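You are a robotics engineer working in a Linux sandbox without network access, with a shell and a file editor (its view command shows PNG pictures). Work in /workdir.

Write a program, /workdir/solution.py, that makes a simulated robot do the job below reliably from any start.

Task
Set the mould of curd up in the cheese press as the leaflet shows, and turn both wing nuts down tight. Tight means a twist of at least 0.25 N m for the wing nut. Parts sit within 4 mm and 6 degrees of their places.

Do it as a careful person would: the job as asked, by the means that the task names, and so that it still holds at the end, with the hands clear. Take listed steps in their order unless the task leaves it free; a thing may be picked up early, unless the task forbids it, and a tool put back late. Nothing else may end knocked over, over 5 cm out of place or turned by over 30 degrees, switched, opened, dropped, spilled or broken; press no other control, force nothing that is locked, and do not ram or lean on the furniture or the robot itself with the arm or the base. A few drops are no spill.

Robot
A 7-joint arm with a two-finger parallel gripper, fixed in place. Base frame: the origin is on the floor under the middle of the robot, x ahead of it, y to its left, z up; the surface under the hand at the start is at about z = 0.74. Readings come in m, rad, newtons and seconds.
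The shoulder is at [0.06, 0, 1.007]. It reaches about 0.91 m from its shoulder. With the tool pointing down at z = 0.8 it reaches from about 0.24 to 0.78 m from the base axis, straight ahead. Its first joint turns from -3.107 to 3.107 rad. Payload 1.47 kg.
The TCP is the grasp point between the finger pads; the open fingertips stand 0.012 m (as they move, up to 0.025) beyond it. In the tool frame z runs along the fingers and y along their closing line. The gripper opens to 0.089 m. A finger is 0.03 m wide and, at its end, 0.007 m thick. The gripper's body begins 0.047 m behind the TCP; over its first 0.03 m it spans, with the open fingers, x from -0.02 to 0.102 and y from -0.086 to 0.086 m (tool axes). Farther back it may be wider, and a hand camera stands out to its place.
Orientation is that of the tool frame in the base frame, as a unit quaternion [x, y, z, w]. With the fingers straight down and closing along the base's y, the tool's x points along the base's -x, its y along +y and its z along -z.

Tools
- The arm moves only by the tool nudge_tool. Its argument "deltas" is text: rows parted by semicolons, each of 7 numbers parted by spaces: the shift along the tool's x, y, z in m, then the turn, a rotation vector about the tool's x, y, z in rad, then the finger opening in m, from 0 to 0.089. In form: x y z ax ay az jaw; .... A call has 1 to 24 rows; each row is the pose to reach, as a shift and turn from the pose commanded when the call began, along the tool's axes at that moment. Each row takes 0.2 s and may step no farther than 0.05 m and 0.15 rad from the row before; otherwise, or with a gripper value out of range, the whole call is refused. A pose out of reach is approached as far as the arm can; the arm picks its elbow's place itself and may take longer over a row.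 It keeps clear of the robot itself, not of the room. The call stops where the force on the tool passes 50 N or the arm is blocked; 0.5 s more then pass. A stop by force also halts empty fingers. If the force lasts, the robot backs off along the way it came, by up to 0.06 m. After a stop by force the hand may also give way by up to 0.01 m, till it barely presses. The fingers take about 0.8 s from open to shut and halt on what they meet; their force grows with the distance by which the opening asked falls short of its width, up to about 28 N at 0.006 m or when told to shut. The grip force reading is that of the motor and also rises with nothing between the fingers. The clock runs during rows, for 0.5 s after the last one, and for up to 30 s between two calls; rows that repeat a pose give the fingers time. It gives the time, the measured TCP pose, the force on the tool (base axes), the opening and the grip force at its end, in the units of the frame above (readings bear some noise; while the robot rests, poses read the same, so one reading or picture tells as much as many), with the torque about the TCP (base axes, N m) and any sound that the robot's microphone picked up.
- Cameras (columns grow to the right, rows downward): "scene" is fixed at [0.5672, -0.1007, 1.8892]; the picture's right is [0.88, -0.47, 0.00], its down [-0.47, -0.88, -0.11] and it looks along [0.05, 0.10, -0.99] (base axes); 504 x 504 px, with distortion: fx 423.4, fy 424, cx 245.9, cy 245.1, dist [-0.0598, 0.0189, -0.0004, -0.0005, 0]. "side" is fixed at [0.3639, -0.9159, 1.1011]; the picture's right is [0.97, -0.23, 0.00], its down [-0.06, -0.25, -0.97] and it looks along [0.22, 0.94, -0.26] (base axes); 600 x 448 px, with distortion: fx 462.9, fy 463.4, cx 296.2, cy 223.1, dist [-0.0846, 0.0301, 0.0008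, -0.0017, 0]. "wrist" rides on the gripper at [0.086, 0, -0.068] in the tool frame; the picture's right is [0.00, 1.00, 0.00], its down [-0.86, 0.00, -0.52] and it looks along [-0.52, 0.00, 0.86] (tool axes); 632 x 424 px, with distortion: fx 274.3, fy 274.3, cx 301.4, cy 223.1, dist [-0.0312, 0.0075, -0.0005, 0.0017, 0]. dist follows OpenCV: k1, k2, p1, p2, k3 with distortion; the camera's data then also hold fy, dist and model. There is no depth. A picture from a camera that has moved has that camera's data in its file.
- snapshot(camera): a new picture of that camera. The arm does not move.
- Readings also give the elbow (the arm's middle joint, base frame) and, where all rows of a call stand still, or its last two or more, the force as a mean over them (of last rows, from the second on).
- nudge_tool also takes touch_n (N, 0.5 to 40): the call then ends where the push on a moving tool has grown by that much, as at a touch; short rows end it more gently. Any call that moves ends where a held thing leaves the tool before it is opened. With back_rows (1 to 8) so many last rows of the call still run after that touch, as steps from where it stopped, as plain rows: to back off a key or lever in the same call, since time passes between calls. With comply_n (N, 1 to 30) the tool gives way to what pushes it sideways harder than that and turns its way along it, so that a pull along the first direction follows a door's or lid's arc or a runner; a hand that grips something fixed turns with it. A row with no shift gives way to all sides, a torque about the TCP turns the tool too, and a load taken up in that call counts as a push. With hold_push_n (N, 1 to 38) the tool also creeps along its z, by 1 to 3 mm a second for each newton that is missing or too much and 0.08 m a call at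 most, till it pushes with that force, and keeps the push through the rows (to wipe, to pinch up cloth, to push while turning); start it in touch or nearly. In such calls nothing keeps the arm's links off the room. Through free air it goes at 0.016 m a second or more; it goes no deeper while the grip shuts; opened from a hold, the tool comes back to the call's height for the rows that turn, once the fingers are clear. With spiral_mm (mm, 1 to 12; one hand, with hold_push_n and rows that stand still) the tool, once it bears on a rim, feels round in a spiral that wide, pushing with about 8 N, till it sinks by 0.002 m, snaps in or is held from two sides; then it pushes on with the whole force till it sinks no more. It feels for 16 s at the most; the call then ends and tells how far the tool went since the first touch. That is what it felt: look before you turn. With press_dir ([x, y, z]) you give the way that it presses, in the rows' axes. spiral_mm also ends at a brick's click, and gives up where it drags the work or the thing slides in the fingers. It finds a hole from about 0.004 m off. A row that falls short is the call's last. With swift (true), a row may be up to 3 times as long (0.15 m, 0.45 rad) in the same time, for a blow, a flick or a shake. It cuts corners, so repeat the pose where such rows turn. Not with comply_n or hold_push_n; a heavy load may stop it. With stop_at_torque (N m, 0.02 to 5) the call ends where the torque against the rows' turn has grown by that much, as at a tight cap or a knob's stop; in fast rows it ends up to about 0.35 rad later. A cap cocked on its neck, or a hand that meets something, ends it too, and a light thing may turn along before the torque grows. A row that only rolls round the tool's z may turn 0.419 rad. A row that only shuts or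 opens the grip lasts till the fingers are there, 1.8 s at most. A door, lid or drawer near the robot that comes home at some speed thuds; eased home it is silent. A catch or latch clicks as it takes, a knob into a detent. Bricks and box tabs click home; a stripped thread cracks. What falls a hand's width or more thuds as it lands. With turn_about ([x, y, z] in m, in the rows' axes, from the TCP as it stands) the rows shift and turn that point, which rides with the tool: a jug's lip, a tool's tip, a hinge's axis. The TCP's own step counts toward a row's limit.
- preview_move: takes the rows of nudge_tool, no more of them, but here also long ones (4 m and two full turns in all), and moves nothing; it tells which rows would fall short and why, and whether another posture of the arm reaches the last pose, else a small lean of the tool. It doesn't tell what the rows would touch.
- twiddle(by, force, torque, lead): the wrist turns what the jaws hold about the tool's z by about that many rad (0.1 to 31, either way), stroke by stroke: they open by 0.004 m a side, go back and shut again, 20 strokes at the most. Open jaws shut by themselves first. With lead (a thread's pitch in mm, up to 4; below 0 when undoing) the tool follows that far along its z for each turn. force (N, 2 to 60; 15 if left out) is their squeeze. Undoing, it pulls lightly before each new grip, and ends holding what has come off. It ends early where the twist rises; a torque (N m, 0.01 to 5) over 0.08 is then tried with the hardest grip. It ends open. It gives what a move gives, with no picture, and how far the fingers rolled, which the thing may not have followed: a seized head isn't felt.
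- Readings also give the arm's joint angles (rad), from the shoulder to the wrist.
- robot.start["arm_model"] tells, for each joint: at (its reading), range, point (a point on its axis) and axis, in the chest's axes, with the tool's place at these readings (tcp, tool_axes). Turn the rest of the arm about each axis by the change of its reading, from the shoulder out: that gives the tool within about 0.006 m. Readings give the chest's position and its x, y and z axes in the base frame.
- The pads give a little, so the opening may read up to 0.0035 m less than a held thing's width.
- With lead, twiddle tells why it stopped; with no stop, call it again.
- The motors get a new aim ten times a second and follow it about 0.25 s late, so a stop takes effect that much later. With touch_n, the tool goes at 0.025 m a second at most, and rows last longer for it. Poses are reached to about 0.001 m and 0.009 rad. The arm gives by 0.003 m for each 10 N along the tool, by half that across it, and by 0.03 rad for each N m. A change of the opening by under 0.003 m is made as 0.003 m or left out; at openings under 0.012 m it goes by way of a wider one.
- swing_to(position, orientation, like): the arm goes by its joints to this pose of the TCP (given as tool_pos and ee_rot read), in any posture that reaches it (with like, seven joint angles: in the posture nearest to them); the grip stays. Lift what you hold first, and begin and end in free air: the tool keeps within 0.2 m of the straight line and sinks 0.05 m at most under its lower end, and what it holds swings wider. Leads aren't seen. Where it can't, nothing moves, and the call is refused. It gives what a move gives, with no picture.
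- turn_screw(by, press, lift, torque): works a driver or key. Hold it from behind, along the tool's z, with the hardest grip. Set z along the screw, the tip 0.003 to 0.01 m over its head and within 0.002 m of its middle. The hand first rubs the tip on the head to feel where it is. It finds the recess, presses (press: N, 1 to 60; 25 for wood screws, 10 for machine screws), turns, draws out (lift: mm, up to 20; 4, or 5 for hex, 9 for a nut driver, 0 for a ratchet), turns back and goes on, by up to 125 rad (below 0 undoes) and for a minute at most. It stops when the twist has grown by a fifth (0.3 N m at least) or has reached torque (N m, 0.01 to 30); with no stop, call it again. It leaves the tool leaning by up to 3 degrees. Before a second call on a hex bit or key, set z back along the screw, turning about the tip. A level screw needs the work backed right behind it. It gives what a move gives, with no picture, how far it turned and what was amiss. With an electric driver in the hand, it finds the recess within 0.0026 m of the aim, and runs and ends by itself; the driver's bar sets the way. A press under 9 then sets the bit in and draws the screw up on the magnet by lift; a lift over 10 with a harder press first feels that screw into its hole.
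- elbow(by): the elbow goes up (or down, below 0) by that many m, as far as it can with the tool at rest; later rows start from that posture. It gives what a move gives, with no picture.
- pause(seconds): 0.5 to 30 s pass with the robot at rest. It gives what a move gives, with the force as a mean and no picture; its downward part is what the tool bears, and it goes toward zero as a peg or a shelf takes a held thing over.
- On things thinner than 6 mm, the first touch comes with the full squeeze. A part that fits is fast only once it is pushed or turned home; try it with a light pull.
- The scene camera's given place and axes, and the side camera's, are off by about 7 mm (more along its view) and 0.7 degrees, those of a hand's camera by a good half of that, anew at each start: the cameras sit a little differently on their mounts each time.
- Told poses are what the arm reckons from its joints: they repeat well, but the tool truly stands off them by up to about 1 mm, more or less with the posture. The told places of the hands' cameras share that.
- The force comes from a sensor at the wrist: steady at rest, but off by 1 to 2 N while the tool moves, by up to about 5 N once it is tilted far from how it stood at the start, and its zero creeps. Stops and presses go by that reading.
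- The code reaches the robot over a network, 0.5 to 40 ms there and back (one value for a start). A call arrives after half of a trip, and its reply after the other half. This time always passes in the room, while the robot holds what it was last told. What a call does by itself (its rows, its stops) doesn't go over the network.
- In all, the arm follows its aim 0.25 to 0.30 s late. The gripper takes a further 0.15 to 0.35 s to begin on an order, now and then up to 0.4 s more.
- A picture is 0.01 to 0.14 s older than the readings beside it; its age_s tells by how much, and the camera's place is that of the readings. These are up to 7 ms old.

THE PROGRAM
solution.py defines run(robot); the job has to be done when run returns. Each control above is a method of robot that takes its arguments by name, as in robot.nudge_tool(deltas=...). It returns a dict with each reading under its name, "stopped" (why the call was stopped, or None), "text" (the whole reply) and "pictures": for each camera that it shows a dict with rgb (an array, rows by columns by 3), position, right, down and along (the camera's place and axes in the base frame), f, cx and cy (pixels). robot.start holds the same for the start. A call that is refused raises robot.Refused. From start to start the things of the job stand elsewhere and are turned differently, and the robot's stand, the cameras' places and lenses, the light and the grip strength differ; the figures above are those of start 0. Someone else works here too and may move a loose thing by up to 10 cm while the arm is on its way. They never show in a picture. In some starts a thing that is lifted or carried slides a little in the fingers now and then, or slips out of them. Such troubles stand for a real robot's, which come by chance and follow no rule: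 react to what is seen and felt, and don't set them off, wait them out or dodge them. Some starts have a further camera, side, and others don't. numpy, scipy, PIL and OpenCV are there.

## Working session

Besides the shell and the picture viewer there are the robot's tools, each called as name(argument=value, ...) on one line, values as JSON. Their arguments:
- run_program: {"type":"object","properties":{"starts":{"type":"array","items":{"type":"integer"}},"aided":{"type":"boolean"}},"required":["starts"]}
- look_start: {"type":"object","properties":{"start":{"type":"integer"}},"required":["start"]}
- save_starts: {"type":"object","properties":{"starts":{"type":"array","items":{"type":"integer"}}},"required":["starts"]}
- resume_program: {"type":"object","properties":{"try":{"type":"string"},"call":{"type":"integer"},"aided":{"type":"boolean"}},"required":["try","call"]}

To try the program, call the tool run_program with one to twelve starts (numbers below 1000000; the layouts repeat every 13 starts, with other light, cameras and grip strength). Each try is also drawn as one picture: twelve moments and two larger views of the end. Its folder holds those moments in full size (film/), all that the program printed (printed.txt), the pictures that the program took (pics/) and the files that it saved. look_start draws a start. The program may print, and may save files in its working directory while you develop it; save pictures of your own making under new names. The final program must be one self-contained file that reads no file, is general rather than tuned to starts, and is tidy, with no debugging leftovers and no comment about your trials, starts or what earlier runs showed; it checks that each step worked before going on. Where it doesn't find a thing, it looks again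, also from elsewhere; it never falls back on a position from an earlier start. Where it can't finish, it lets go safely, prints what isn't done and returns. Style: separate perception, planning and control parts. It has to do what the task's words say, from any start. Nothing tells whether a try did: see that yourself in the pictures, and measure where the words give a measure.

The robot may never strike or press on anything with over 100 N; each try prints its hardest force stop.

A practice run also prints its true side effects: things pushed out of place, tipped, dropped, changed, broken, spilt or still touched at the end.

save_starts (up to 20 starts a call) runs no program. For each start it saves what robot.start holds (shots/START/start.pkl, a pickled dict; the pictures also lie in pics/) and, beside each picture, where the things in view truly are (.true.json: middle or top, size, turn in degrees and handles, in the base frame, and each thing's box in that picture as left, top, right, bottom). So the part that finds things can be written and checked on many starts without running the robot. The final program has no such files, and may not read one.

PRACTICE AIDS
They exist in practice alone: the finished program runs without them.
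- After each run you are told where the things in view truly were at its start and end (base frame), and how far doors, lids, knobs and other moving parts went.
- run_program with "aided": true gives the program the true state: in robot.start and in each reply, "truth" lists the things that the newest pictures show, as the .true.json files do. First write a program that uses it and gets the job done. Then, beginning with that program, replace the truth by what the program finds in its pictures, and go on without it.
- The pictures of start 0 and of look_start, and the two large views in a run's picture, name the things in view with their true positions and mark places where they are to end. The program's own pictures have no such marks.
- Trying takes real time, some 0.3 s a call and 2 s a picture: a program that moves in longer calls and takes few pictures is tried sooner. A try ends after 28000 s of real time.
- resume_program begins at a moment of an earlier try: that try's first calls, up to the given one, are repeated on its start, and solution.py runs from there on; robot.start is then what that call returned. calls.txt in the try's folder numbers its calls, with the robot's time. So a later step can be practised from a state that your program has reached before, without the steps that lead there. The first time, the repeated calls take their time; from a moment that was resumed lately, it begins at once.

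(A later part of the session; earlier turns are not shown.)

```bash
cd /workdir/dev; cat src/40_planning.py src/41_paths.py; cat dbg.py
```

```text
# ======================================================================================
# Planning
# ======================================================================================

FINGERS_DOWN = np.diag([1.0, -1.0, -1.0, 1.0])


def tool_pose(place, azimuth, tilt=0.0):
    """The camera stands toward the azimuth; with a tilt the fingers point that way too."""
    return pose(place, azimuth * UP) @ pose(turn=(0, -tilt, 0)) @ FINGERS_DOWN


class Reach:
    """What the arm reaches, and where its wrist and forearm then are, with the elbow up."""
    GIRTH = 0.05
    LEAST_SPARE = 0.004
    MOST_ROLL = 2.4

    def __init__(self, start):
        model = start["arm_model"]
        points, axes = np.array(model["point"]), np.array(model["axis"])
        self.shoulder = start["chest position"] + points[1] @ np.array(start["chest axes"])
        self.upper_arm = length(points[3] - points[1])
        self.forearm = length(points[5] - points[3])
        elbows = [pose(points[3], (limit - model["at"][3]) * axes[3]) for limit in model["range"][3]]
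        self.shortest = min(length(apply(elbow, points[5] - points[3]) - points[1]) for elbow in elbows) + 0.02
        self.longest = self.upper_arm + self.forearm
        self.kink = np.arccos(abs(unit(points[5] - points[3]) @ axes[4]))
        self.hand = (model["tcp"] - points[5]) @ axes[6]
        self.crank = length(cross(model["tcp"] - points[5], axes[6]))

    def bearing(self, place):
        return np.arctan2(place[1] - self.shoulder[1], place[0] - self.shoulder[0])

    def place(self, bearing, radius, z):
        return np.array([*self.shoulder[:2], z]) + radius * heading(bearing)

    def attitude(self, tool):
        """The tool's lean, as a level rotation vector, and its roll away from the arm's line."""
        axis = cross(-UP, tool[:3, 2])
        lean = unit(axis) * np.arctan2(length(axis), -tool[2, 2])
        return lean, wrap(yaw_of(pose(turn=-lean) @ tool) - self.bearing(tool[:3, 3]))

    def blend(self, start, end, shares):
        """Poses on the straight way to the end; the wrist rolls the way that its joint allows."""
        (lean, roll), (end_lean, end_roll) = self.attitude(start), self.attitude(end)
        azimuth = roll + self.bearing(start[:3, 3])
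        swing = end_roll + self.bearing(end[:3, 3]) - azimuth
        return [pose(start[:3, 3] + share * (end - start)[:3, 3], lean + share * (end_lean - lean))
                @ tool_pose((0, 0, 0), azimuth + share * swing) for share in shares]

    def through(self, start, waypoints, stride, turn):
        """Poses through the waypoints that are at most a stride and a turn apart."""
        tools = []
        for first, last in zip([start, *waypoints], waypoints):
            (lean, roll), (end_lean, end_roll) = self.attitude(first), self.attitude(last)
            swing = end_roll + self.bearing(last[:3, 3]) - roll - self.bearing(first[:3, 3])
            count = max(length((last - first)[:3, 3]) / stride, (abs(swing) + length(end_lean - lean)) / turn)
            tools += self.blend(first, last, np.linspace(0, 1, int(count) + 2)[1:])
        return tools

    def wrist(self, tool):
        """The wrist's centre, the axis about which it bends (to the left), and the forearm's way."""
        centre = back = tool[:3, 3] - self.hand * tool[:3, 2]
        for _ in range(3):
            span, ahead = length(centre - self.shoulder), heading(self.bearing(centre))
            fold = (span ** 2 + self.forearm ** 2 - self.upper_arm ** 2) / (2 * span * self.forearm)
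            rise = np.arcsin((centre - self.shoulder)[2] / span) - np.arccos(min(fold, 1)) - self.kink
            forearm = np.cos(rise) * ahead + np.sin(rise) * UP
            axis = unit(cross(forearm, tool[:3, 2]))
            axis *= np.sign(cross(ahead, axis)[2])
            centre = back - self.crank * cross(tool[:3, 2], axis)
        return centre, axis, forearm

    def wrist_line(self, tool):
        """Points along the middle of the wrist, of the motor at its side and of the forearm."""
        centre, axis, forearm = self.wrist(tool)
        return np.array([*(tool[:3, 3] - share * self.hand * tool[:3, 2] for share in (0.75, 1)), centre,
                         *(centre - 0.05 * axis - way * forearm for way in (0, 0.05, 0.1, 0.15))])

    def bend(self, tool):
        """The angle between forearm and hand. Near zero the wrist is apt to wind itself up."""
        _, axis, forearm = self.wrist(tool)
        return np.arctan2(cross(forearm, tool[:3, 2]) @ axis, forearm @ tool[:3, 2])

    def spare(self, tool):
        """By how much the arm could still both stretch and fold at this pose."""
        span = length(self.wrist(tool)[0] - self.shoulder)
        return min(self.longest - span, span - self.shortest)

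    def within(self, tool):
        """The pose, shifted toward the robot or away from it as far as is needed to reach it."""
        easy = self.place(self.bearing(tool[:3, 3]), 0.45, tool[2, 3])
        while self.spare(tool) < self.LEAST_SPARE and length(easy - tool[:3, 3]) > 2 * MM:
            tool = moved(tool, 2 * MM * unit(easy - tool[:3, 3]))
        return tool

    def comfort(self, tool, rise):
        """How easily the arm takes a pose and rises from it; minus infinity if it cannot."""
        roll = abs(self.attitude(tool)[1])
        spare = min(self.spare(tool), self.spare(raised(tool, rise)))
        if roll > self.MOST_ROLL or spare < self.LEAST_SPARE / 2:
            return -np.inf
        return 0.4 * min(spare / 0.03, 1) + 0.25 * np.clip(self.bend(tool) / 0.35, -1, 1) - 0.06 * roll


class Terrain:
    """A map of the things' heights, in copies that are widened by 0, 1, 2 and more cells."""
    CELL, SIZE = 0.004, 600
    NARROW, WIDE = 3, 5

    def __init__(self, things, floor):
        heights = np.full((self.SIZE, self.SIZE), floor, np.float32)
        for thing in things:
            np.maximum.at(heights, self._cells(thing.skin), thing.skin[:, 2])
        heights = cv2.morphologyEx(heights, cv2.MORPH_CLOSE, np.ones((3, 3)))
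        self.maps = np.array([cv2.dilate(heights, cv2.getStructuringElement(cv2.MORPH_ELLIPSE, (size, size)))
                              for size in range(1, 2 * self.WIDE + 2, 2)])

    def _cells(self, points):
        cells = np.clip(np.rint(points[..., :2] / self.CELL).astype(int) + self.SIZE // 2, 0, self.SIZE - 1)
        return cells[..., 0], cells[..., 1]

    def headroom(self, points, margin):
        """How far each point is above all that stands within a margin of so many cells."""
        return points[..., 2] - self.maps[(margin, *self._cells(points))]

    def margin(self, points):
        """By how many cells, up to the narrow margin, each point is clear of the things at its sides."""
        return sum(self.headroom(points, margin) > 0.01 for margin in range(1, self.NARROW + 1))


class Pilot:
    """Keeps the hand, the wrist and the load off the things."""
    OVERHEAD = 0.022            # how high they pass over a thing
    STRIDE, TURN = 0.025, 0.115
    ROUND_PRESS = [(0.17, 0, 0), (0.16, -0.17, 0), (0, -0.18, 0), (-0.16, -0.17, 0), (-0.17, 0, 0)]

    def __init__(self, reach, scene):
        self.reach, self.scene = reach, scene

    def room(self, tool, gap, things, load=None):
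        """The hand's least distance from the table and the things, as a share of what it should keep."""
        points = hand_shape(gap).skin[::3]
        wanted = np.minimum(0.005 + 0.13 * (finger_reach(gap) - points[:, 2]), 0.025)
        joints = self.reach.wrist_line(tool)
        points = np.vstack([apply(tool, points), joints])
        girth = np.append(np.zeros(len(wanted)), [self.reach.GIRTH] * len(joints))
        wanted = np.append(wanted, [0.03] * len(joints))
        least = min(1.0, ((points[:, 2] - girth - self.scene.table) / wanted).min())
        if load:
            carried = apply(tool, load.skin[::2])
            points, girth = np.vstack([points, carried]), np.append(girth, np.zeros(len(carried)))
            wanted = np.append(wanted, [0.018] * len(carried))
        for thing in things:
            if length(points - thing.middle).min() < thing.shape.size + self.reach.GIRTH + 0.03:
                local = apply(inverse(thing.pose), points)
                near = thing.shape.bounds.distance(local) - girth < wanted
                if near.any():
                    least = min(least, ((thing.shape.distance(local[near]) - girth[near]) / wanted[near]).min())
        return least

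    def room_above(self, tool, gap, things, rise):
        """The least room on the way straight down to a pose from so far above it."""
        least = 1.0
        for height in spaced(4 * MM, rise, 0.025):
            if least > 0:
                least = min(least, self.room(raised(tool, height), gap, things))
        return least

    def viewpoint(self, place, z, gap):
        """A free pose, at least so high, from which the camera looks down on a place."""
        bearing, radius = self.reach.bearing(place), length((place - self.reach.shoulder)[:2])
        for tilt in np.array([25, 15, 5, -5]) * DEG:
            ahead = 0.06 - (z - place[2] + 0.04) * np.tan(25 * DEG - tilt)
            tool = self.reach.within(tool_pose(self.reach.place(bearing, max(radius - ahead, 0.27), z), bearing, tilt))
            if self.reach.bend(tool) > 0.3:
                break
        while self.room(tool, gap, self.scene.things()) < 1:
            tool = self.reach.within(raised(tool, 0.02))
        return tool

    def _points(self, tool, gap, load):
        """Points of the load, of the hand and of the wrist's lower side."""
        ball = self.reach.GIRTH * unit(np.array(list(product((-2, -1, 1, 2), (-2, -1, 1, 2), (-2, 0)))))
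        wrist = (self.reach.wrist_line(tool)[:, None] + ball).reshape(-1, 3)
        parts = [load.skin] if load else []
        return np.vstack([apply(tool, np.vstack([*parts, hand_shape(gap).skin[::2]])), wrist])

    def clearing(self, tool, gap, load):
        """How far the hand has to rise to bring itself and its load clear of all things."""
        terrain = Terrain(self.scene.things(), self.scene.table)
        return max(self.OVERHEAD - terrain.headroom(self._points(tool, gap, load), 1).min(), 0)

    def _routes(self, start, end, turn_early):
        """Rows of poses to the end, with no regard to their height: straight, and round the press."""
        corners = list(apply(self.scene.press.pose, self.ROUND_PRESS)) if self.scene.press else []
        detours = [corners[first:last + 1] for last in range(len(corners)) for first in range(last + 1)]
        for detour in [[], *detours, *(detour[::-1] for detour in detours if len(detour) > 1)]:
            ways = np.cumsum(length(np.diff([start[:3, 3], *detour, end[:3, 3]], axis=0)[:, :2]))
            if not detour or ways[-1] < 3.5 * length((end - start)[:2, 3]):
                turns = self.reach.blend(start, end, ways[:-1] / max([MM, *ways[:len(ways) - turn_early]]))
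                waypoints = [moved(tool, (corner - tool[:3, 3]) * [1, 1, 0]) for tool, corner in zip(turns, detour)]
                yield [start, *self.reach.through(start, [*waypoints, end], self.STRIDE, self.TURN)]

    def _heights(self, route, terrain, gap, load):
        """The least heights at which a route is clear. Its margins are narrow only near cramped ends."""
        points = np.float32([self._points(tool, gap, load) for tool in route])
        heights = np.array([tool[2, 3] for tool in route])
        widest = np.where(np.arange(points.shape[1]) < (len(load.skin) if load else 0), Terrain.NARROW, Terrain.WIDE)
        ends = [(end[:, :2], terrain.margin(end)) for end in (points[0], points[-1])]
        needs = []
        for share in (0, 0.33, 0.67, 1):
            between = points[:-1] + share * np.diff(points, axis=0)
            margins = [margin + length(between[..., :2] - end) / 0.025 for end, margin in ends]
            headroom = terrain.headroom(between, np.minimum(np.minimum(*margins), widest).astype(int))
            needs.append(heights[:-1] + share * np.diff(heights) + self.OVERHEAD - headroom.min(axis=1))
        needs = [heights[0], *np.max(needs, axis=0), heights[-1]]
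        return np.maximum(needs[:-1], needs[1:])

    def _cost(self, way, load):
        """A way's length. It counts for more where a load would fall far, or into the press."""
        places = np.array([tool[:3, 3] for tool in way])
        weights = np.ones(len(way))
        if load:
            middles = np.array([apply(tool, load.middle) for tool in way])
            fall = np.clip(middles[:, 2] - load.shape.height / 2 - self.scene.table, 0, 0.15)
            middles[:, 2] = self.scene.table
            weights += fall / np.where(self.scene.press.distance(middles) < 0.02, 0.006, 0.05)
        return length(np.diff(places, axis=0)) @ (weights[:-1] + weights[1:]) / 2

    def path(self, start, end, gap, load=None):
        """Waypoints of the best clear way to the end, if there is one.

        A load is carried low. The empty hand stays above any part that may stand where it is not expected.
        """
        things, ways = self.scene.things(), []
        terrain = Terrain(things, self.scene.table + (0 if load else MOULD.height))
        for route in self._routes(start, end, turn_early=load is not None):
            least = self._heights(route, terrain, gap, load)
            level = np.minimum(np.maximum.accumulate(least), np.maximum.accumulate(least[::-1])[::-1])
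            apart = self.STRIDE * np.abs(np.subtract.outer(*[np.arange(len(route))] * 2))
            for heights, slope in ((least, 4), (level, 4)) if load else ((level, 1),):
                heights = (heights - slope * apart).max(axis=1)
                ways.append([start, *(raised(tool, z - tool[2, 3]) for tool, z in zip(route, heights)), end])
        cramped = min(0.35, *(self.room(tool, gap, things, load) - 0.05 for tool in (start, end)))
        for way in sorted(ways, key=lambda way: self._cost(way, load)):
            way = [self.reach.within(tool) for before, tool in zip(way, way[1:]) if not alike(before, tool, 1e-4, 1e-3)]
            if all(self.room(tool, gap, things, load) > cramped for tool in self.reach.through(start, way, 0.015, 0.1)):
                return way or [end]
        return None




# ---------------- debugging hooks (dev only) ----------------
import pickle as _pk, time as _tm, traceback as _tb, os as _os
np.set_printoptions(precision=1, suppress=True, linewidth=200)
_LOG=[]; _PICS=[]; _S={'n':0,'truth':None,'t0':_tm.time(),'w':None,'v':0,'shares':[]}
def _log(*a):
    with open('log.txt','a') as f: f.write(f"[{_S['n']}] "+' '.join(str(x) for x in a)+'\n')
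def _p(M): return f"{M[:3,3]*1e3} r{turn_of(M)/DEG}"
_TN={'cheese press base':'press','cheese mould':'mould','mould follower':'follower','press spring':'spring','thrust washer':'washer'}
def _terr(shape,P):
    T=[t for t in (_S['truth'] or []) if _TN.get(t['name'],t['name'])==shape.name and 'centre' in t]
    if not T: return ''
    c=apply(P,(shape.bounds.low+shape.bounds.high)/2)
    t=min(T,key=lambda t:length(c-t['centre']))
    return f" err{(c-t['centre'])*1e3}"+(f" yaw {wrap(yaw_of(P)-t['yaw']*DEG,shape.period)/DEG:.1f}" if shape.period and 'yaw' in t else '')+(f" TILT {t['tilt']}" if t.get('tilt') else '')
class _Robot:
    def __init__(s,r): s._r=r; s.start=r.start; s.Refused=r.Refused
    def __getattr__(s,name):
        def f(**k):
            _S['n']+=1
            if _S['n']>_S.get('limit',1300): raise TimeoutError
            try: o=getattr(s._r,name)(**k)
            except s._r.Refused as e: _log('REFUSED',name,e,str(k)[:200]); raise
            if name=='snapshot':
                _S['truth']=o.get('truth'); w=_S['w'].hand
                d=dict(o['pictures'][k['camera']]); d['rgb']=cv2.imencode('.jpg',d['rgb'],[cv2.IMWRITE_JPEG_QUALITY,98,cv2.IMWRITE_JPEG_SAMPLING_FACTOR,cv2.IMWRITE_JPEG_SAMPLING_FACTOR_444])[1]
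                _PICS.append(dict(n=_S['n'],data=d,tool=w.arm.tool,gap=w.arm.gap,truth=o.get('truth'),corr=w.scene.eye.correction,camera=k['camera'],
                    stack=[x.name for x in _tb.extract_stack()[-9:-2] if x.name!='f'],step=_S.get('step'),table=w.scene.table,seated=len(w.scene.seated),
                    things=[(t.shape.name,t.pose.copy(),t.fallen) for t in w.scene.things()],load=w.load and (w.load.shape.name,w.load.pose.copy())))
                _log('pic',len(_PICS)-1,('LOAD'+_terr(w.load.shape,w.held().pose)) if w.load else '')
            else:
                _S['text']=o['text']; d=k.get('deltas','').split(';'); kk=' '.join(f'{a[:5]}={b:.2g}' for a,b in k.items() if a not in('deltas','position','orientation','like','press_dir'))
                snd=[l for l in o['text'].split('\n') if 'sound' in l.lower() or 'heard' in l.lower()]
                _log('   ',name[:5],len(d),kk,'->',np.array(o['tool_pos'])*1e3,'F',np.array(o['force']),'M',np.array(o['moment'])*100,'gap',round(o['finger_gap']*1e3,1),'t',round(o['clock']),
                     'J',np.array(o['joint angles']),('STOP '+o['stopped'][:60]) if o['stopped'] else '',*snd)
                if 'spiral_mm' in k or _S['v']: _log('      TEXT',o['text'][:_S['v'] or 200].replace('\n',' | '))
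            return o
        return f
def _wrap(cls,name,after=None,before=None):
    if not hasattr(cls,name): return
    g=getattr(cls,name)
    def f(self,*a,**k):
        b=before(self,*a,**k) if before else None
        t=_tm.process_time(); r=g(self,*a,**k)
        if after:
            try: after(self,r,b,_tm.process_time()-t,*a,**k)
            except Exception as e: _log('hook',name,repr(e))
        return r
    setattr(cls,name,f)
def _sh(n): return ' '.join(f'{x:.2f}' for x in _S['shares'][-n:])
def _share(s,r,b,t,*a,**k): _S['shares']=_S['shares'][-20:]+[r.share]
_wrap(Job,'__init__',before=lambda s,r:_S.update(w=s))
_wrap(Eye,'measure',after=_share); _wrap(Eye,'in_hand',after=_share)
_wrap(Eye,'calibrate',after=lambda s,r,b,t,*a:_log('calibrate',_p(s.correction),round(r.share,2),_terr(PRESS,r.pose)))
_wrap(Scene,'follow_slide',before=lambda s,l,p:l.pose.copy(),after=lambda s,r,b,t,l,p:_log('SLID' if (l.pose!=b).any() else 'in_hand',l.shape.name,(l.pose-b)[:3,3]*1e3,turn_of(l.pose@inverse(b))/DEG,_sh(5),_terr(l.shape,p.tool@l.pose)))
_wrap(Scene,'follow_turn',before=lambda s,l,p:l.pose.copy(),after=lambda s,r,b,t,l,p:_log('turn',r,round(wrap(yaw_of(l.pose)-yaw_of(b),np.pi)/DEG),round(max(_S['shares'][-16:]),2),_terr(l.shape,l.pose)))
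_wrap(Scene,'discover',after=lambda s,r,b,t,shape,*a,**k:_log('discover',shape.name,[f'{x.place*1e3}{_terr(shape,x.pose)}' for x in s.stock(shape)],f'{t:.1f}s'))
_wrap(Scene,'confirm',before=lambda s,th,*a,**k:th.pose.copy(),after=lambda s,r,b,t,th,*a,**k:(len(a)<2 or not r) and _log('confirm' if r else 'UNSEEN',th.shape.name,_sh(2),'d',(th.pose-b)[:3,3]*1e3,_terr(th.shape,th.pose)))
for _n in('confirm_press','follow_press'): _wrap(Scene,_n,before=lambda s,*a:s.press.pose.copy(),after=lambda s,r,b,t,*a,n=_n:_log(n if r else n.upper(),_sh(2),'d',(s.press.pose-b)[:3,3]*1e3,f'{wrap(yaw_of(s.press.pose)-yaw_of(b))/DEG:.2f}',_terr(PRESS,s.press.pose)))
_wrap(Scene,'refresh',before=lambda s,*a,**k:{t:t.place.copy() for t in s.loose},after=lambda s,r,b,t,*a,**k:[_log('MOVED',x.shape.name,(x.place-b[x])*1e3,_terr(x.shape,x.pose)) for x in s.loose if x in b and length(x.place-b[x])>0.006])
_wrap(Scene,'suspects',after=lambda s,r,b,t,shape,*a:_log('SUSPECTS',[(x*1e3).round() for x in r[:3]],'true',[(x['centre'],x.get('tilt')) for x in _S['truth'] or [] if _TN.get(x['name'],x['name'])==shape.name],f'{t:.0f}s'))
_wrap(Scene,'examine',after=lambda s,r,b,t,shape,*a:_log('EXAMINE pic',len(_PICS)-1,r and f'fallen {r.fallen} lean {r.lean/DEG:.0f} {r.middle*1e3}'+_terr(shape,r.pose),_sh(3),f'{t:.0f}s'))
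def _att(s,tool): return f"tilt {np.arcsin(tool[2,0])/DEG:.0f} roll {s.reach.attitude(tool)[1]:.1f} bend {s.reach.bend(tool):.1f} spare {s.reach.spare(tool)*1e3:.0f}"
_wrap(Planner,'grasp',after=lambda s,r,b,t,th,*a:_log('grasp',th.shape.name,r and _att(s,r.tool),f'{t:.1f}s'))
_wrap(Planner,'pinch',after=lambda s,r,b,t,th,*a:_log('PINCH',th.shape.name,r and (_att(s,r.tool),r.width,np.round(s._put_down(th.shape,r.hold),2).tolist(),apply(r.hold,th.shape.middle)*1e3),f'{t:.1f}s'))
_wrap(Planner,'aside',after=lambda s,r,b,t,l,*a:_log('ASIDE',r is not None and (_att(s,r),r[:3,3]*1e3,round(Thing(l.shape,r@l.pose).lean/DEG)),f'{t:.1f}s'))
_wrap(Pilot,'path',after=lambda s,r,b,t,st,en,gap,load=None:_log('path',r and (len(r),round(max(x[2,3] for x in r),3)),f'{t:.1f}s'))
_wrap(Tightener,'_stroke',after=lambda s,r,b,t,st,*a:_log('stroke',st.at[0],'twist',r and round(r,2),'z',round((st.part.place[2]+0.0135)*1e3,1),s.felt*1e3))
_wrap(Scout,'find',before=lambda s,shape:_log('FIND',shape.name,s.scene.last_seen.get(shape,np.zeros(3))*1e3))
_wrap(Scout,'check_seat',after=lambda s,r,b,t,st,*a:_log('CHECK_SEAT',st.shape.name,bool(st.part)))
_wrap(Hand,'unwind',after=lambda s,r,b,t,*a:r and _log('UNWOUND',s.arm.joints))
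def _state(j):
    w=j.hand
    return dict(n=_S['n'],corr=w.scene.eye.correction,table=w.scene.table,press=w.scene.press.pose,loose=[(t.shape.name,t.pose,t.fallen) for t in w.scene.loose],
                parts=[x.part and x.part.pose for x in j.steps],opening=w.arm.opening,footing=list(w.scene.footing),last={k.name:v for k,v in w.scene.last_seen.items()})
_STATES=[]
def _begin(s,*a):
    j=_S['w']; _S['step']=(j.open_steps() or j.steps[-1:])[0].shape.name
    _log('=====',_S['step'] if s is j else 'tighten',round(_tm.time()-_S['t0'])); _STATES.append(_state(j))
_wrap(Job,'advance',before=_begin); _wrap(Tightener,'tighten',before=_begin)
_wrap(Fitter,'seat',after=lambda s,r,b,t,st:_log('seated',st.shape.name,_p(inverse(s.scene.press.pose)@st.part.pose)))
_SH={s.name:s for s in (PRESS,LEAFLET,BOARD,CUP,TRAY,MOULD,FOLLOWER,BLOCK,BAR,SPRING,WASHER,NUT)}
def _restore(robot,path,n):
    st=_pk.loads(path)
    j=Job(robot); w=j.hand; w.scene.eye.correction=st['corr']; w.scene.table=st['table']; w.scene.press=Thing(PRESS,st['press']); w.arm.opening=st['opening']
    w.scene.loose=[Thing(_SH[a],*b) for a,*b in st['loose']]; w.scene.footing=st['footing']; _S['n']=n; w.scene.last_seen={_SH[k]:v for k,v in st['last'].items()}
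    for x,p in zip(j.steps,st['parts']):
        if p is not None: x.part=Thing(x.shape,p); w.scene.seated.append(x.part)
    return j
_mi=Mishap.__init__
Mishap.__init__=lambda s,*a:(_log('MISHAP',*a,_S.get('text','')[:150].replace('\n','|') if 'short' in a[0] else ''),_mi(s,*a))[1]
Failure.__init__=lambda s,*a:(_log('FAILURE',*a),_mi(s,*a))[1]
_run=run
def run(robot):
    try: _run(_Robot(robot))
    except Exception as e: _log(_tb.format_exc()); print('EXC',repr(e))
    finally:
        _log('cpu',round(_tm.process_time()),'real',round(_tm.time()-_S['t0'])); _pk.dump((_PICS,_STATES),open('rec.pkl','wb'))
```

```bash
cd /workdir/dev; cat src/42_steps.py src/50_arm.py
```

```text
@dataclass(eq=False)
class Step:
    """A step of the leaflet. Heights are those of the part's foot over the table."""
    shape: Shape
    at: tuple                   # its place, in the frame of the press
    height: float
    mouth: float = ROD_TOP      # the height at which it enters what guides it
    guide: "Step" = None        # the step whose part guides it, if the press itself does not
    part: Thing = None          # once it is seated

    @property
    def entry(self):
        return self.mouth - self.height

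    @property
    def slack(self):
        """How far the seated part's height may seem to be off."""
        return min(0.75 * self.entry, 4 * MM)

    def seat(self, press):
        """The pose in which the part is to end: with its guide, but as near its true place as that allows."""
        seat = press.pose @ pose((*self.at, self.height))
        if self.guide:
            off = (self.guide.part.place - seat[:3, 3])[:2]
            seat[:2, 3] += unit(off) * max(length(off) - 0.5 * MM, 0)
        return seat

    def met_by(self, thing, press):
        off = inverse(self.seat(press)) @ thing.pose
        turned = thing.shape.period and abs(wrap(yaw_of(off), thing.shape.period))
        return length(off[:3, 3]) < 3.2 * MM and turned < 4 * DEG


def leaflet_steps():
    def upon(guide, shape, rise):
        return Step(shape, (0, 0), guide.height + rise, guide.height + guide.shape.height, guide)

    steps = [Step(CUP, (0, RECESS_Y), RECESS_FLOOR, PLATE_TOP), Step(TRAY, (0, 0), PLINTH_TOP, PLINTH_RIM)]
    for shape, rise in (MOULD, TRAY_FLOOR), (FOLLOWER, CURD_TOP), (BLOCK, FOLLOWER_DISC):
        steps.append(upon(steps[-1], shape, rise))
    for shape in BAR, SPRING, BAR, WASHER, NUT:
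        height = steps[-1].height + steps[-1].shape.height
        steps += [Step(shape, (x, 0), height) for x in ((0,) if shape is BAR else both(ROD_X))]
    return steps


@dataclass
class Grip:
    """The ways in which a standing part may be held to bring it to its seat."""
    width: float
    lowest: float               # the height of the fingertips over the part's foot
    bite: float                 # the length over which the pads bear on it
    tilts: tuple                # of the hand, in degrees, the best first
    spots: tuple = ((0, 0, 0),) # (x, y, azimuth) on the part
    play: float = 0.008         # the room beside each open finger
    leans: tuple = (0,)         # sideways, in degrees; the closing pads then tip the part along

    @property
    def opening(self):
        return min(self.width + 2 * self.play, WIDE_OPEN)

    def hold(self, x, y, azimuth, tilt):
        """The pose of the held part in the tool's frame."""
        height = self.lowest + PAD_HALF * np.sin(tilt) + self.bite / 2 * np.cos(tilt)
        pads = tool_pose((x, y, height), azimuth, tilt)
        return inverse(pads @ pose((0, 0, self.bite / 2 - finger_reach(self.width))))

    def tool(self, hold, part_pose, turn, lean=0.0):
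        pads = pose((0, 0, finger_reach(self.width) - self.bite / 2))
        return part_pose @ pose(turn=turn * UP) @ inverse(hold) @ pads @ pose(turn=(lean, 0, 0)) @ inverse(pads)


GRIPS = {
    CUP: Grip(0.0445, 0.008, 0.02, (0, 15, 30)),
    TRAY: Grip(0.024, 0.001, 0.012, (15, 25, 35, 5), [(0, -0.0695, np.pi / 2)]),
    MOULD: Grip(0.082, 0.032, 0.026, (30, 38, 45, 52, 20)),
    FOLLOWER: Grip(0.018, 0.0145, 0.016, (10, 0, 18), play=0.007),
    BLOCK: Grip(0.05, 0.026, 0.018, (15, 25, 5)),
    BAR: Grip(0.034, 0.002, 0.012, (0, 10, 20), [(0.025, 0, 0), (0.018, 0, 0)]),
    SPRING: Grip(0.0225, 0.018, 0.018, (20, 30, 10, 0)),
    WASHER: Grip(0.03, 0.001, 0.006, (0, 5, 10), play=0.006),
    NUT: Grip(0.021, 0.003, 0.012, (0,), [(0, 0, 0)], leans=(0, 3, -3, 6, -6)),
}


@dataclass
class Pinch:
    """A way to hold a part that lies in any way, only to put it down again."""
    width: float
    at: tuple                   # the point between the pads
    line: tuple = None          # along which they close; none if any line across its axis will do

    def closing(self, part_pose, wanted):
        """The line along which the pads can close that is nearest to the wanted one."""
        axis = part_pose[:3, 2]
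        line = part_pose[:3, :3] @ self.line if self.line else unit(wanted - (wanted @ axis) * axis)
        return line * np.sign(line @ wanted)

    def hold(self, part_pose, tool):
        """The part's pose in the tool's frame once the closing pads have set it straight."""
        hold = inverse(tool) @ part_pose @ pose(self.at)
        across = np.array([0, 1.0, 0])
        return moved(hold, turn=cross(self.closing(hold, across), across)) @ inverse(pose(self.at))


def _round(diameter, heights, end_to_end=None):
    ends = [Pinch(end_to_end, (0, 0, end_to_end / 2), (0, 0, 1))] if end_to_end else []
    return [Pinch(diameter, (0, 0, height)) for height in heights] + ends


# For each part: the lean, in degrees, from which it falls back on its foot, and its pinches.
PINCHES = {
    CUP: (30, _round(0.0445, (0.012, 0.022), 0.033)),
    TRAY: (40, [Pinch(0.024, (0, -0.0695, 0.009), (1, 0, 0)), Pinch(0.003, (0, 0.0505, 0.013), (0, 1, 0)),
                *(Pinch(0.003, (x, 0, 0.013), (1, 0, 0)) for x in both(0.0545))]),
    MOULD: (22, _round(0.082, (0.036, 0.052), 0.072)),
    FOLLOWER: (50, _round(0.018, (0.025,)) + _round(0.074, (0.007,))),
    BLOCK: (22, _round(0.05, (0.014, 0.034), 0.048)),
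    BAR: (25, [Pinch(width, (x, 0, 0.008), line) for x in (0, -0.04, 0.04)
               for width, line in ((0.034, (0, 1, 0)), (0.016, (0, 0, 1)))]),
    SPRING: (12, _round(0.0225, (0.013, 0.027), 0.04)),
    WASHER: (55, _round(0.03, (0.004,), 0.008)),
    NUT: (38, [Pinch(0.021, (0, 0, 0.008), (0, 1, 0)), Pinch(0.051, (0, 0, 0.018), (1, 0, 0)),
               Pinch(0.022, (0, 0, 0.011), (0, 0, 1))]),
}


@dataclass
class Grasp:
    tool: np.ndarray            # where the hand takes the part
    hold: np.ndarray            # the part in the tool's frame
    width: float
    opening: float
    seat_turn: float = None     # of the hand about the part at its seat; none if it cannot be seated so


class Planner:
    """Chooses how to take the parts up and where to put them aside."""
    HOVER = 0.025               # the height of a part over its mouth while it is lined up
    ASIDE_TILTS = np.arange(-25, 66) * DEG
    MOST_SKEW = 23 * DEG

    def __init__(self, pilot):
        self.pilot, self.reach, self.scene = pilot, pilot.reach, pilot.scene
        self.failed = []        # the poses at which the hand did not get hold of a part

    def _doubt(self, tool):
        return 0.4 * sum(alike(tool, failed, 0.012, 0.35) for failed in self.failed)

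    def over(self, thing, tool, width):
        """How far the hand has to rise from a grasp to have its fingertips well over the thing."""
        return thing.skin[:, 2].max() - apply(tool, finger_reach(width) * UP)[2] + 0.04

    def _merit(self, tool, entry, rise, gap, things):
        """How well the hand gets down to a pose from above it; minus infinity if it cannot."""
        comfort = self.reach.comfort(tool, entry)
        room = self.pilot.room_above(tool, gap, things, rise) if comfort > -np.inf else 0
        return room + comfort - self._doubt(tool) if room > 0.4 else -np.inf

    def _takes(self, thing):
        """For each hold in which a standing part can be taken up: its merit, the tool's pose and the hold."""
        grip, others = GRIPS[thing.shape], self.scene.things(but=thing)
        rise = thing.shape.height - grip.lowest + 0.04
        for rank, (tilt, spot) in enumerate(product(grip.tilts, grip.spots)):
            hold, takes = grip.hold(*spot, tilt * DEG), []
            for turn, lean in product(thing.shape.turns, np.array(grip.leans) * DEG):
                tool = grip.tool(hold, thing.pose, turn, lean)
                takes.append((self._merit(tool, rise, rise, grip.opening, others) - 4 * abs(lean), tool))
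            merit, tool = max(takes, key=lambda take: take[0])
            if merit > 0:
                yield merit - 0.1 * rank, tool, hold

    def grasp(self, thing, step):
        """The best way to take a standing part and to bring it down to its seat, if there is one."""
        grip, seat, others = GRIPS[thing.shape], step.seat(self.scene.press), self.scene.things(but=thing)
        rise, turns = max(step.entry + self.HOVER, thing.shape.height - grip.lowest + 0.04), thing.shape.turns
        best, best_merit = None, -np.inf
        for merit, tool, hold in self._takes(thing):
            putting = [self._merit(grip.tool(hold, seat, turn), step.entry, rise, grip.opening, others)
                       for turn in turns]
            if merit + max(putting) > best_merit:
                best = Grasp(tool, hold, grip.width, grip.opening, turns[np.argmax(putting)])
                best_merit = merit + max(putting)
        return best

    def _put_down(self, shape, hold):
        """The hand's tilt at which a held part will stand, or else lie, and its worth: above zero if it stands."""
        leans = shape.lean(hold[0, 2] * np.sin(self.ASIDE_TILTS) - hold[2, 2] * np.cos(self.ASIDE_TILTS))
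        sure = np.maximum(1 - leans / (PINCHES[shape][0] * DEG), 0)
        worths = np.where(sure > 0, 1.1 + 0.7 * np.sqrt(sure), -np.abs(leans - np.pi / 2) - 0.1 * np.abs(self.ASIDE_TILTS))
        return self.ASIDE_TILTS[worths.argmax()], worths.max()

    @staticmethod
    def _depths(load, width, tilt):
        """How far the load, and the hand with the room that it needs, reach below the TCP at a tilt."""
        down, hand = -tool_pose((0, 0, 0), 0, tilt)[2, :3], hand_shape(width).skin
        return (load.skin @ down).max(), (hand @ down + 0.08 * (finger_reach(width) - hand[:, 2])).max()

    def _bites(self, thing, pinch, pads):
        """Poses of the tool about a pinch, each with how far its pads overlap the two points of contact."""
        tip, floor = finger_reach(pinch.width), self.scene.ground(thing.middle)
        contacts = pads[:3, 3] + np.outer(both(pinch.width / 2), pinch.closing(thing.pose, pads[:3, 1]))
        for aside in np.array([0, -5, 5, -10, 10]) * MM:
            corners = apply(pads, [(aside + x, 0, 0) for x in both(PAD_HALF)])
            for depth in set(np.minimum([0.012, 0.008, 0.005, 0.003], (floor - corners[:, 2].min()) / pads[2, 2])):
                tool = pads @ pose((aside, 0, depth - tip))
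                bite = ([PAD_HALF, tip] - np.abs(apply(inverse(tool), contacts)[:, ::2])).min()
                if bite > 1.2 * MM:
                    yield tool, bite

    def _pinches(self, thing):
        """All ways to pinch a part with the fingers side by side, each with its merit so far."""
        for pinch in PINCHES[thing.shape][1]:
            across = thing.pose[:3, :3] @ pinch.line if pinch.line else cross(UP, thing.pose[:3, 2])
            for azimuth, tilt in product(np.arctan2(across[1], across[0]) + np.arange(24) * 15 * DEG,
                                         np.array([-28, -15, 0, 15, 30, 45, 58]) * DEG):
                pads = tool_pose(apply(thing.pose, pinch.at), azimuth, tilt)
                skew = np.arccos(min(pinch.closing(thing.pose, pads[:3, 1]) @ pads[:3, 1], 1))
                if skew > self.MOST_SKEW or (comfort := self.reach.comfort(pads, 0.04)) == -np.inf:
                    continue
                last_tilt, worth = self._put_down(thing.shape, pinch.hold(thing.pose, pads))
                merit = comfort + worth - 1.2 * skew - 0.15 * abs(tilt)
                opening = min(pinch.width + 0.012 + 0.03 * np.sin(skew), WIDE_OPEN)
                for tool, bite in self._bites(thing, pinch, pads):
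                    hold = pinch.hold(thing.pose, tool)
                    fall = max(-np.subtract(*self._depths(Thing(thing.shape, hold), pinch.width, last_tilt)), 0)
                    yield (merit - 1.5 * MM / bite - fall / 0.01 - self._doubt(tool),
                           Grasp(tool, hold, pinch.width, opening))

    def pinch(self, thing):
        """The best way to take up a part that has fallen or stands awkwardly, if there is one."""
        others, best, best_merit = self.scene.things(but=thing), None, -np.inf
        for merit, grasp in sorted(self._pinches(thing), key=lambda pair: -pair[0]):
            if merit + 1 <= best_merit:
                break
            if self.pilot.room(raised(grasp.tool, MM), grasp.width, others) < 0.1:
                continue
            rise = self.over(thing, grasp.tool, grasp.width)
            room = self.pilot.room_above(grasp.tool, grasp.opening, others, rise)
            if room > max(0.3, best_merit - merit):
                if self.pilot.room_above(raised(grasp.tool, -3 * MM), grasp.opening, [thing], rise) > 0.1:
                    best, best_merit = grasp, merit + room
        return best

    def _free_spots(self, near):
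        """Places on the table that lie apart from one another, the freest first."""
        grid = np.array([self.reach.place(bearing, radius, self.scene.table)
                         for radius in np.arange(0.36, 0.7, 0.03) for bearing in np.arange(-1, 1, 0.03 / radius)])
        grid = grid[[self.scene.on_table(spot) for spot in grid]]
        free = np.min([thing.distance(grid + 4 * MM * UP) for thing in self.scene.things()], axis=0)
        spots = []
        for spot in grid[np.argsort(0.1 * length(grid - near) - np.minimum(free, 0.09))]:
            if all(length(spot - other) > 0.04 for other in spots):
                spots.append(spot)
        return spots[:30]

    def _room_aside(self, part, tool, opening, stands):
        """How free a part would be where it is put aside; minus infinity if it could not be taken up again."""
        things = self.scene.things()
        free = min(thing.distance(part.skin[::3]).min() for thing in things)
        room = self.pilot.room_above(tool, opening, things, 0.06) if free > 0.008 else 0
        upright = Thing(part.shape, pose((*part.middle[:2], self.scene.table), yaw_of(part.pose) * UP))
        if room < 0.5 or stands and not any(self._takes(upright)):
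            return -np.inf
        return room + min(free / 0.05, 1)

    def aside(self, load, grasp, near):
        """The tool's pose that puts the load down where, and turned so that, it is easily taken up."""
        tilt, worth = self._put_down(load.shape, load.pose)
        height, options = self.scene.table + max(self._depths(load, grasp.width, tilt)), []
        for (rank, spot), roll in product(enumerate(self._free_spots(near)), np.arange(-120, 121, 30) * DEG):
            bearing = self.reach.bearing(spot)
            tool = tool_pose(spot, bearing + roll, tilt) @ pose(-load.middle)
            tool[2, 3] = height
            part = Thing(load.shape, tool @ load.pose)
            merit = self.reach.comfort(tool, 0.05) + min(self.reach.bend(tool), 0.6) - 0.02 * rank
            outward = 0 if worth > 0 else min(part.pose[:3, 2] @ heading(bearing), 0.2)
            options.append((merit + outward, tool, part))
        best, best_merit = None, -np.inf
        for merit, tool, part in sorted(options, key=lambda option: -option[0]):
            if merit + 2 > best_merit:
                merit += self._room_aside(part, tool, grasp.opening, worth > 0)
                best, best_merit = (tool, merit) if merit > best_merit else (best, best_merit)
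        return best


# ======================================================================================
# Control: moves
# ======================================================================================

class Mishap(Exception):
    """A step has gone wrong and may be tried again."""


class Failure(Exception):
    """The job cannot be finished."""


class Arm:
    """Moves the tool to poses in the base frame and keeps the newest readings."""
    MOST_ROWS = 24

    def __init__(self, robot):
        self.robot, self.reach = robot, Reach(robot.start)
        self.opening = WIDE_OPEN
        self._note(robot.start)

    def _note(self, reply, aim=None):
        """Takes a call's readings. The aim is the commanded pose, from which rows count."""
        self.tool = pose(reply["tool_pos"], Rotation.from_quat(reply["ee_rot"]).as_rotvec())
        self.force, self.moment = np.array(reply["force"]), np.array(reply["moment"])
        self.gap, self.joints = reply["finger_gap"], np.array(reply["joint angles"])
        stopped = reply["stopped"]
        if aim is not None and not stopped and not alike(self.tool, aim, 0.006, 0.03):
            stopped = "it fell short"
        self.aim = self.tool if aim is None or stopped else aim
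        return stopped

    def _call(self, control, **arguments):
        try:
            return control(**arguments)
        except self.robot.Refused as refusal:
            raise Mishap(f"the robot refused a move ({refusal})") from refusal

    def follow(self, poses, **options):
        """Goes through the poses, one row each. Gives the reason if it was stopped."""
        for first in range(0, len(poses), self.MOST_ROWS):
            targets = poses[first:first + self.MOST_ROWS]
            steps = [inverse(self.aim) @ target for target in targets]
            rows = [[*step[:3, 3], *turn_of(step), self.opening] for step in steps]
            text = "; ".join(" ".join(f"{value:.5f}" for value in row) for row in rows)
            if stopped := self._note(self._call(self.robot.nudge_tool, deltas=text, **options), targets[-1]):
                return stopped
        return None

    def go(self, *waypoints, stride=0.032, turn=0.12, **options):
        if stopped := self.follow(self.reach.through(self.aim, waypoints, stride, turn), **options):
            raise Mishap(f"the arm was stopped on its way ({stopped})")

    def settle(self, target):
        """Goes to a pose nearby as exactly as the joints allow."""
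        if not alike(self.aim, target, 0.1 * MM, 0.001):
            self.go(target, stride=0.01)
        for _ in range(3):
            if not alike(self.tool, target, 0.5 * MM, 0.005):
                miss = inverse(target) @ self.tool
                self.aim = target @ pose(miss[:3, 3] / 2, turn_of(miss) / 2)
                self.follow([target])

    def lower(self, stages, force):
        """Goes straight down by (depth, stride) stages. Tells whether it met something."""
        poses, depth = [], 0.0
        for end, stride in stages:
            if end > depth:
                poses += [raised(self.aim, -way) for way in spaced(depth, end, stride)[1:]]
                depth = end
        return self.follow(poses, touch_n=force) is not None

    def lift(self, height, stride=0.015, **options):
        return self.follow([raised(self.aim, way) for way in spaced(0, height, stride)[1:]], **options)

    def bear_down(self, poses, force, **options):
        """Goes through the poses while it pushes down with the force."""
        self.follow(poses, hold_push_n=force, press_dir=(-self.aim[2, :3]).tolist(), **options)
        self.count_from_here()

    def count_from_here(self):
        """Takes the measured height for the commanded one, which a push has changed."""
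        self.aim = raised(self.aim, self.tool[2, 3] - self.aim[2, 3])

    def set_jaws(self, opening):
        if opening != self.opening:
            self.opening = opening
            if self.follow([self.aim]):
                self.follow([self.aim])

    def swing(self, target):
        """Goes to a pose in free air by the joints, and ends with the elbow up."""
        like = [self.reach.bearing(target[:3, 3]), 0.3, 0, 1.6, 0, 1.2, -self.reach.attitude(target)[1]]
        self._note(self._call(self.robot.swing_to, position=target[:3, 3].tolist(), like=list(map(float, like)),
                              orientation=Rotation.from_matrix(target[:3, :3]).as_quat().tolist()))

    def winding(self):
        """How far the upper arm and the forearm are turned about their own length; 1 is far."""
        return max(abs(self.joints[2]), abs(self.joints[4]) / 1.2)

    def picture(self):
        return Picture(self.robot.snapshot(camera="wrist")["pictures"]["wrist"], self.tool, self.gap)


class Hand:
    """The arm among the things: it takes clear ways and knows what it holds."""

    def __init__(self, arm, scene):
        self.arm, self.scene, self.pilot = arm, scene, Pilot(arm.reach, scene)
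        self.load = None        # the held thing, in the tool's frame

    def held(self):
        """The held thing in the base frame."""
        return Thing(self.load.shape, self.arm.tool @ self.load.pose)

    def holds(self):
        return self.load is not None and self.arm.gap > self.arm.opening + 1.5 * MM

    def travel(self, target):
        way = self.pilot.path(self.arm.aim, self.arm.reach.within(target), self.arm.gap, self.load)
        if way is None:
            raise Mishap("there is no clear way for the hand")
        self.arm.go(*way)

    def rise(self, least, force):
        """Goes straight up till the hand and its load are clear. Tells whether nothing held it back."""
        height = max(self.pilot.clearing(self.arm.tool, self.arm.gap, self.load), least)
        return self.arm.lift(height, stride=5 * MM, touch_n=force) is None

    def overview(self, bearing, height=0.35):
        """A pose above all things."""
        return tool_pose(self.arm.reach.place(bearing, 0.87 - height, self.scene.table + height), bearing, 25 * DEG)

    def unwind(self, limit=1.0):
        """Brings the arm back to its plain posture, high in the air, if it is wound up beyond the limit."""
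        if self.arm.winding() < limit:
            return False
        high = self.overview(self.arm.reach.bearing(self.arm.tool[:3, 3]), 0.45)
        self.travel(moved(self.arm.aim, (high - self.arm.aim)[:3, 3]))
        for height in 0, 0.08:
            with suppress(Mishap):
                self.arm.swing(raised(high, height))
                break
        return True
```

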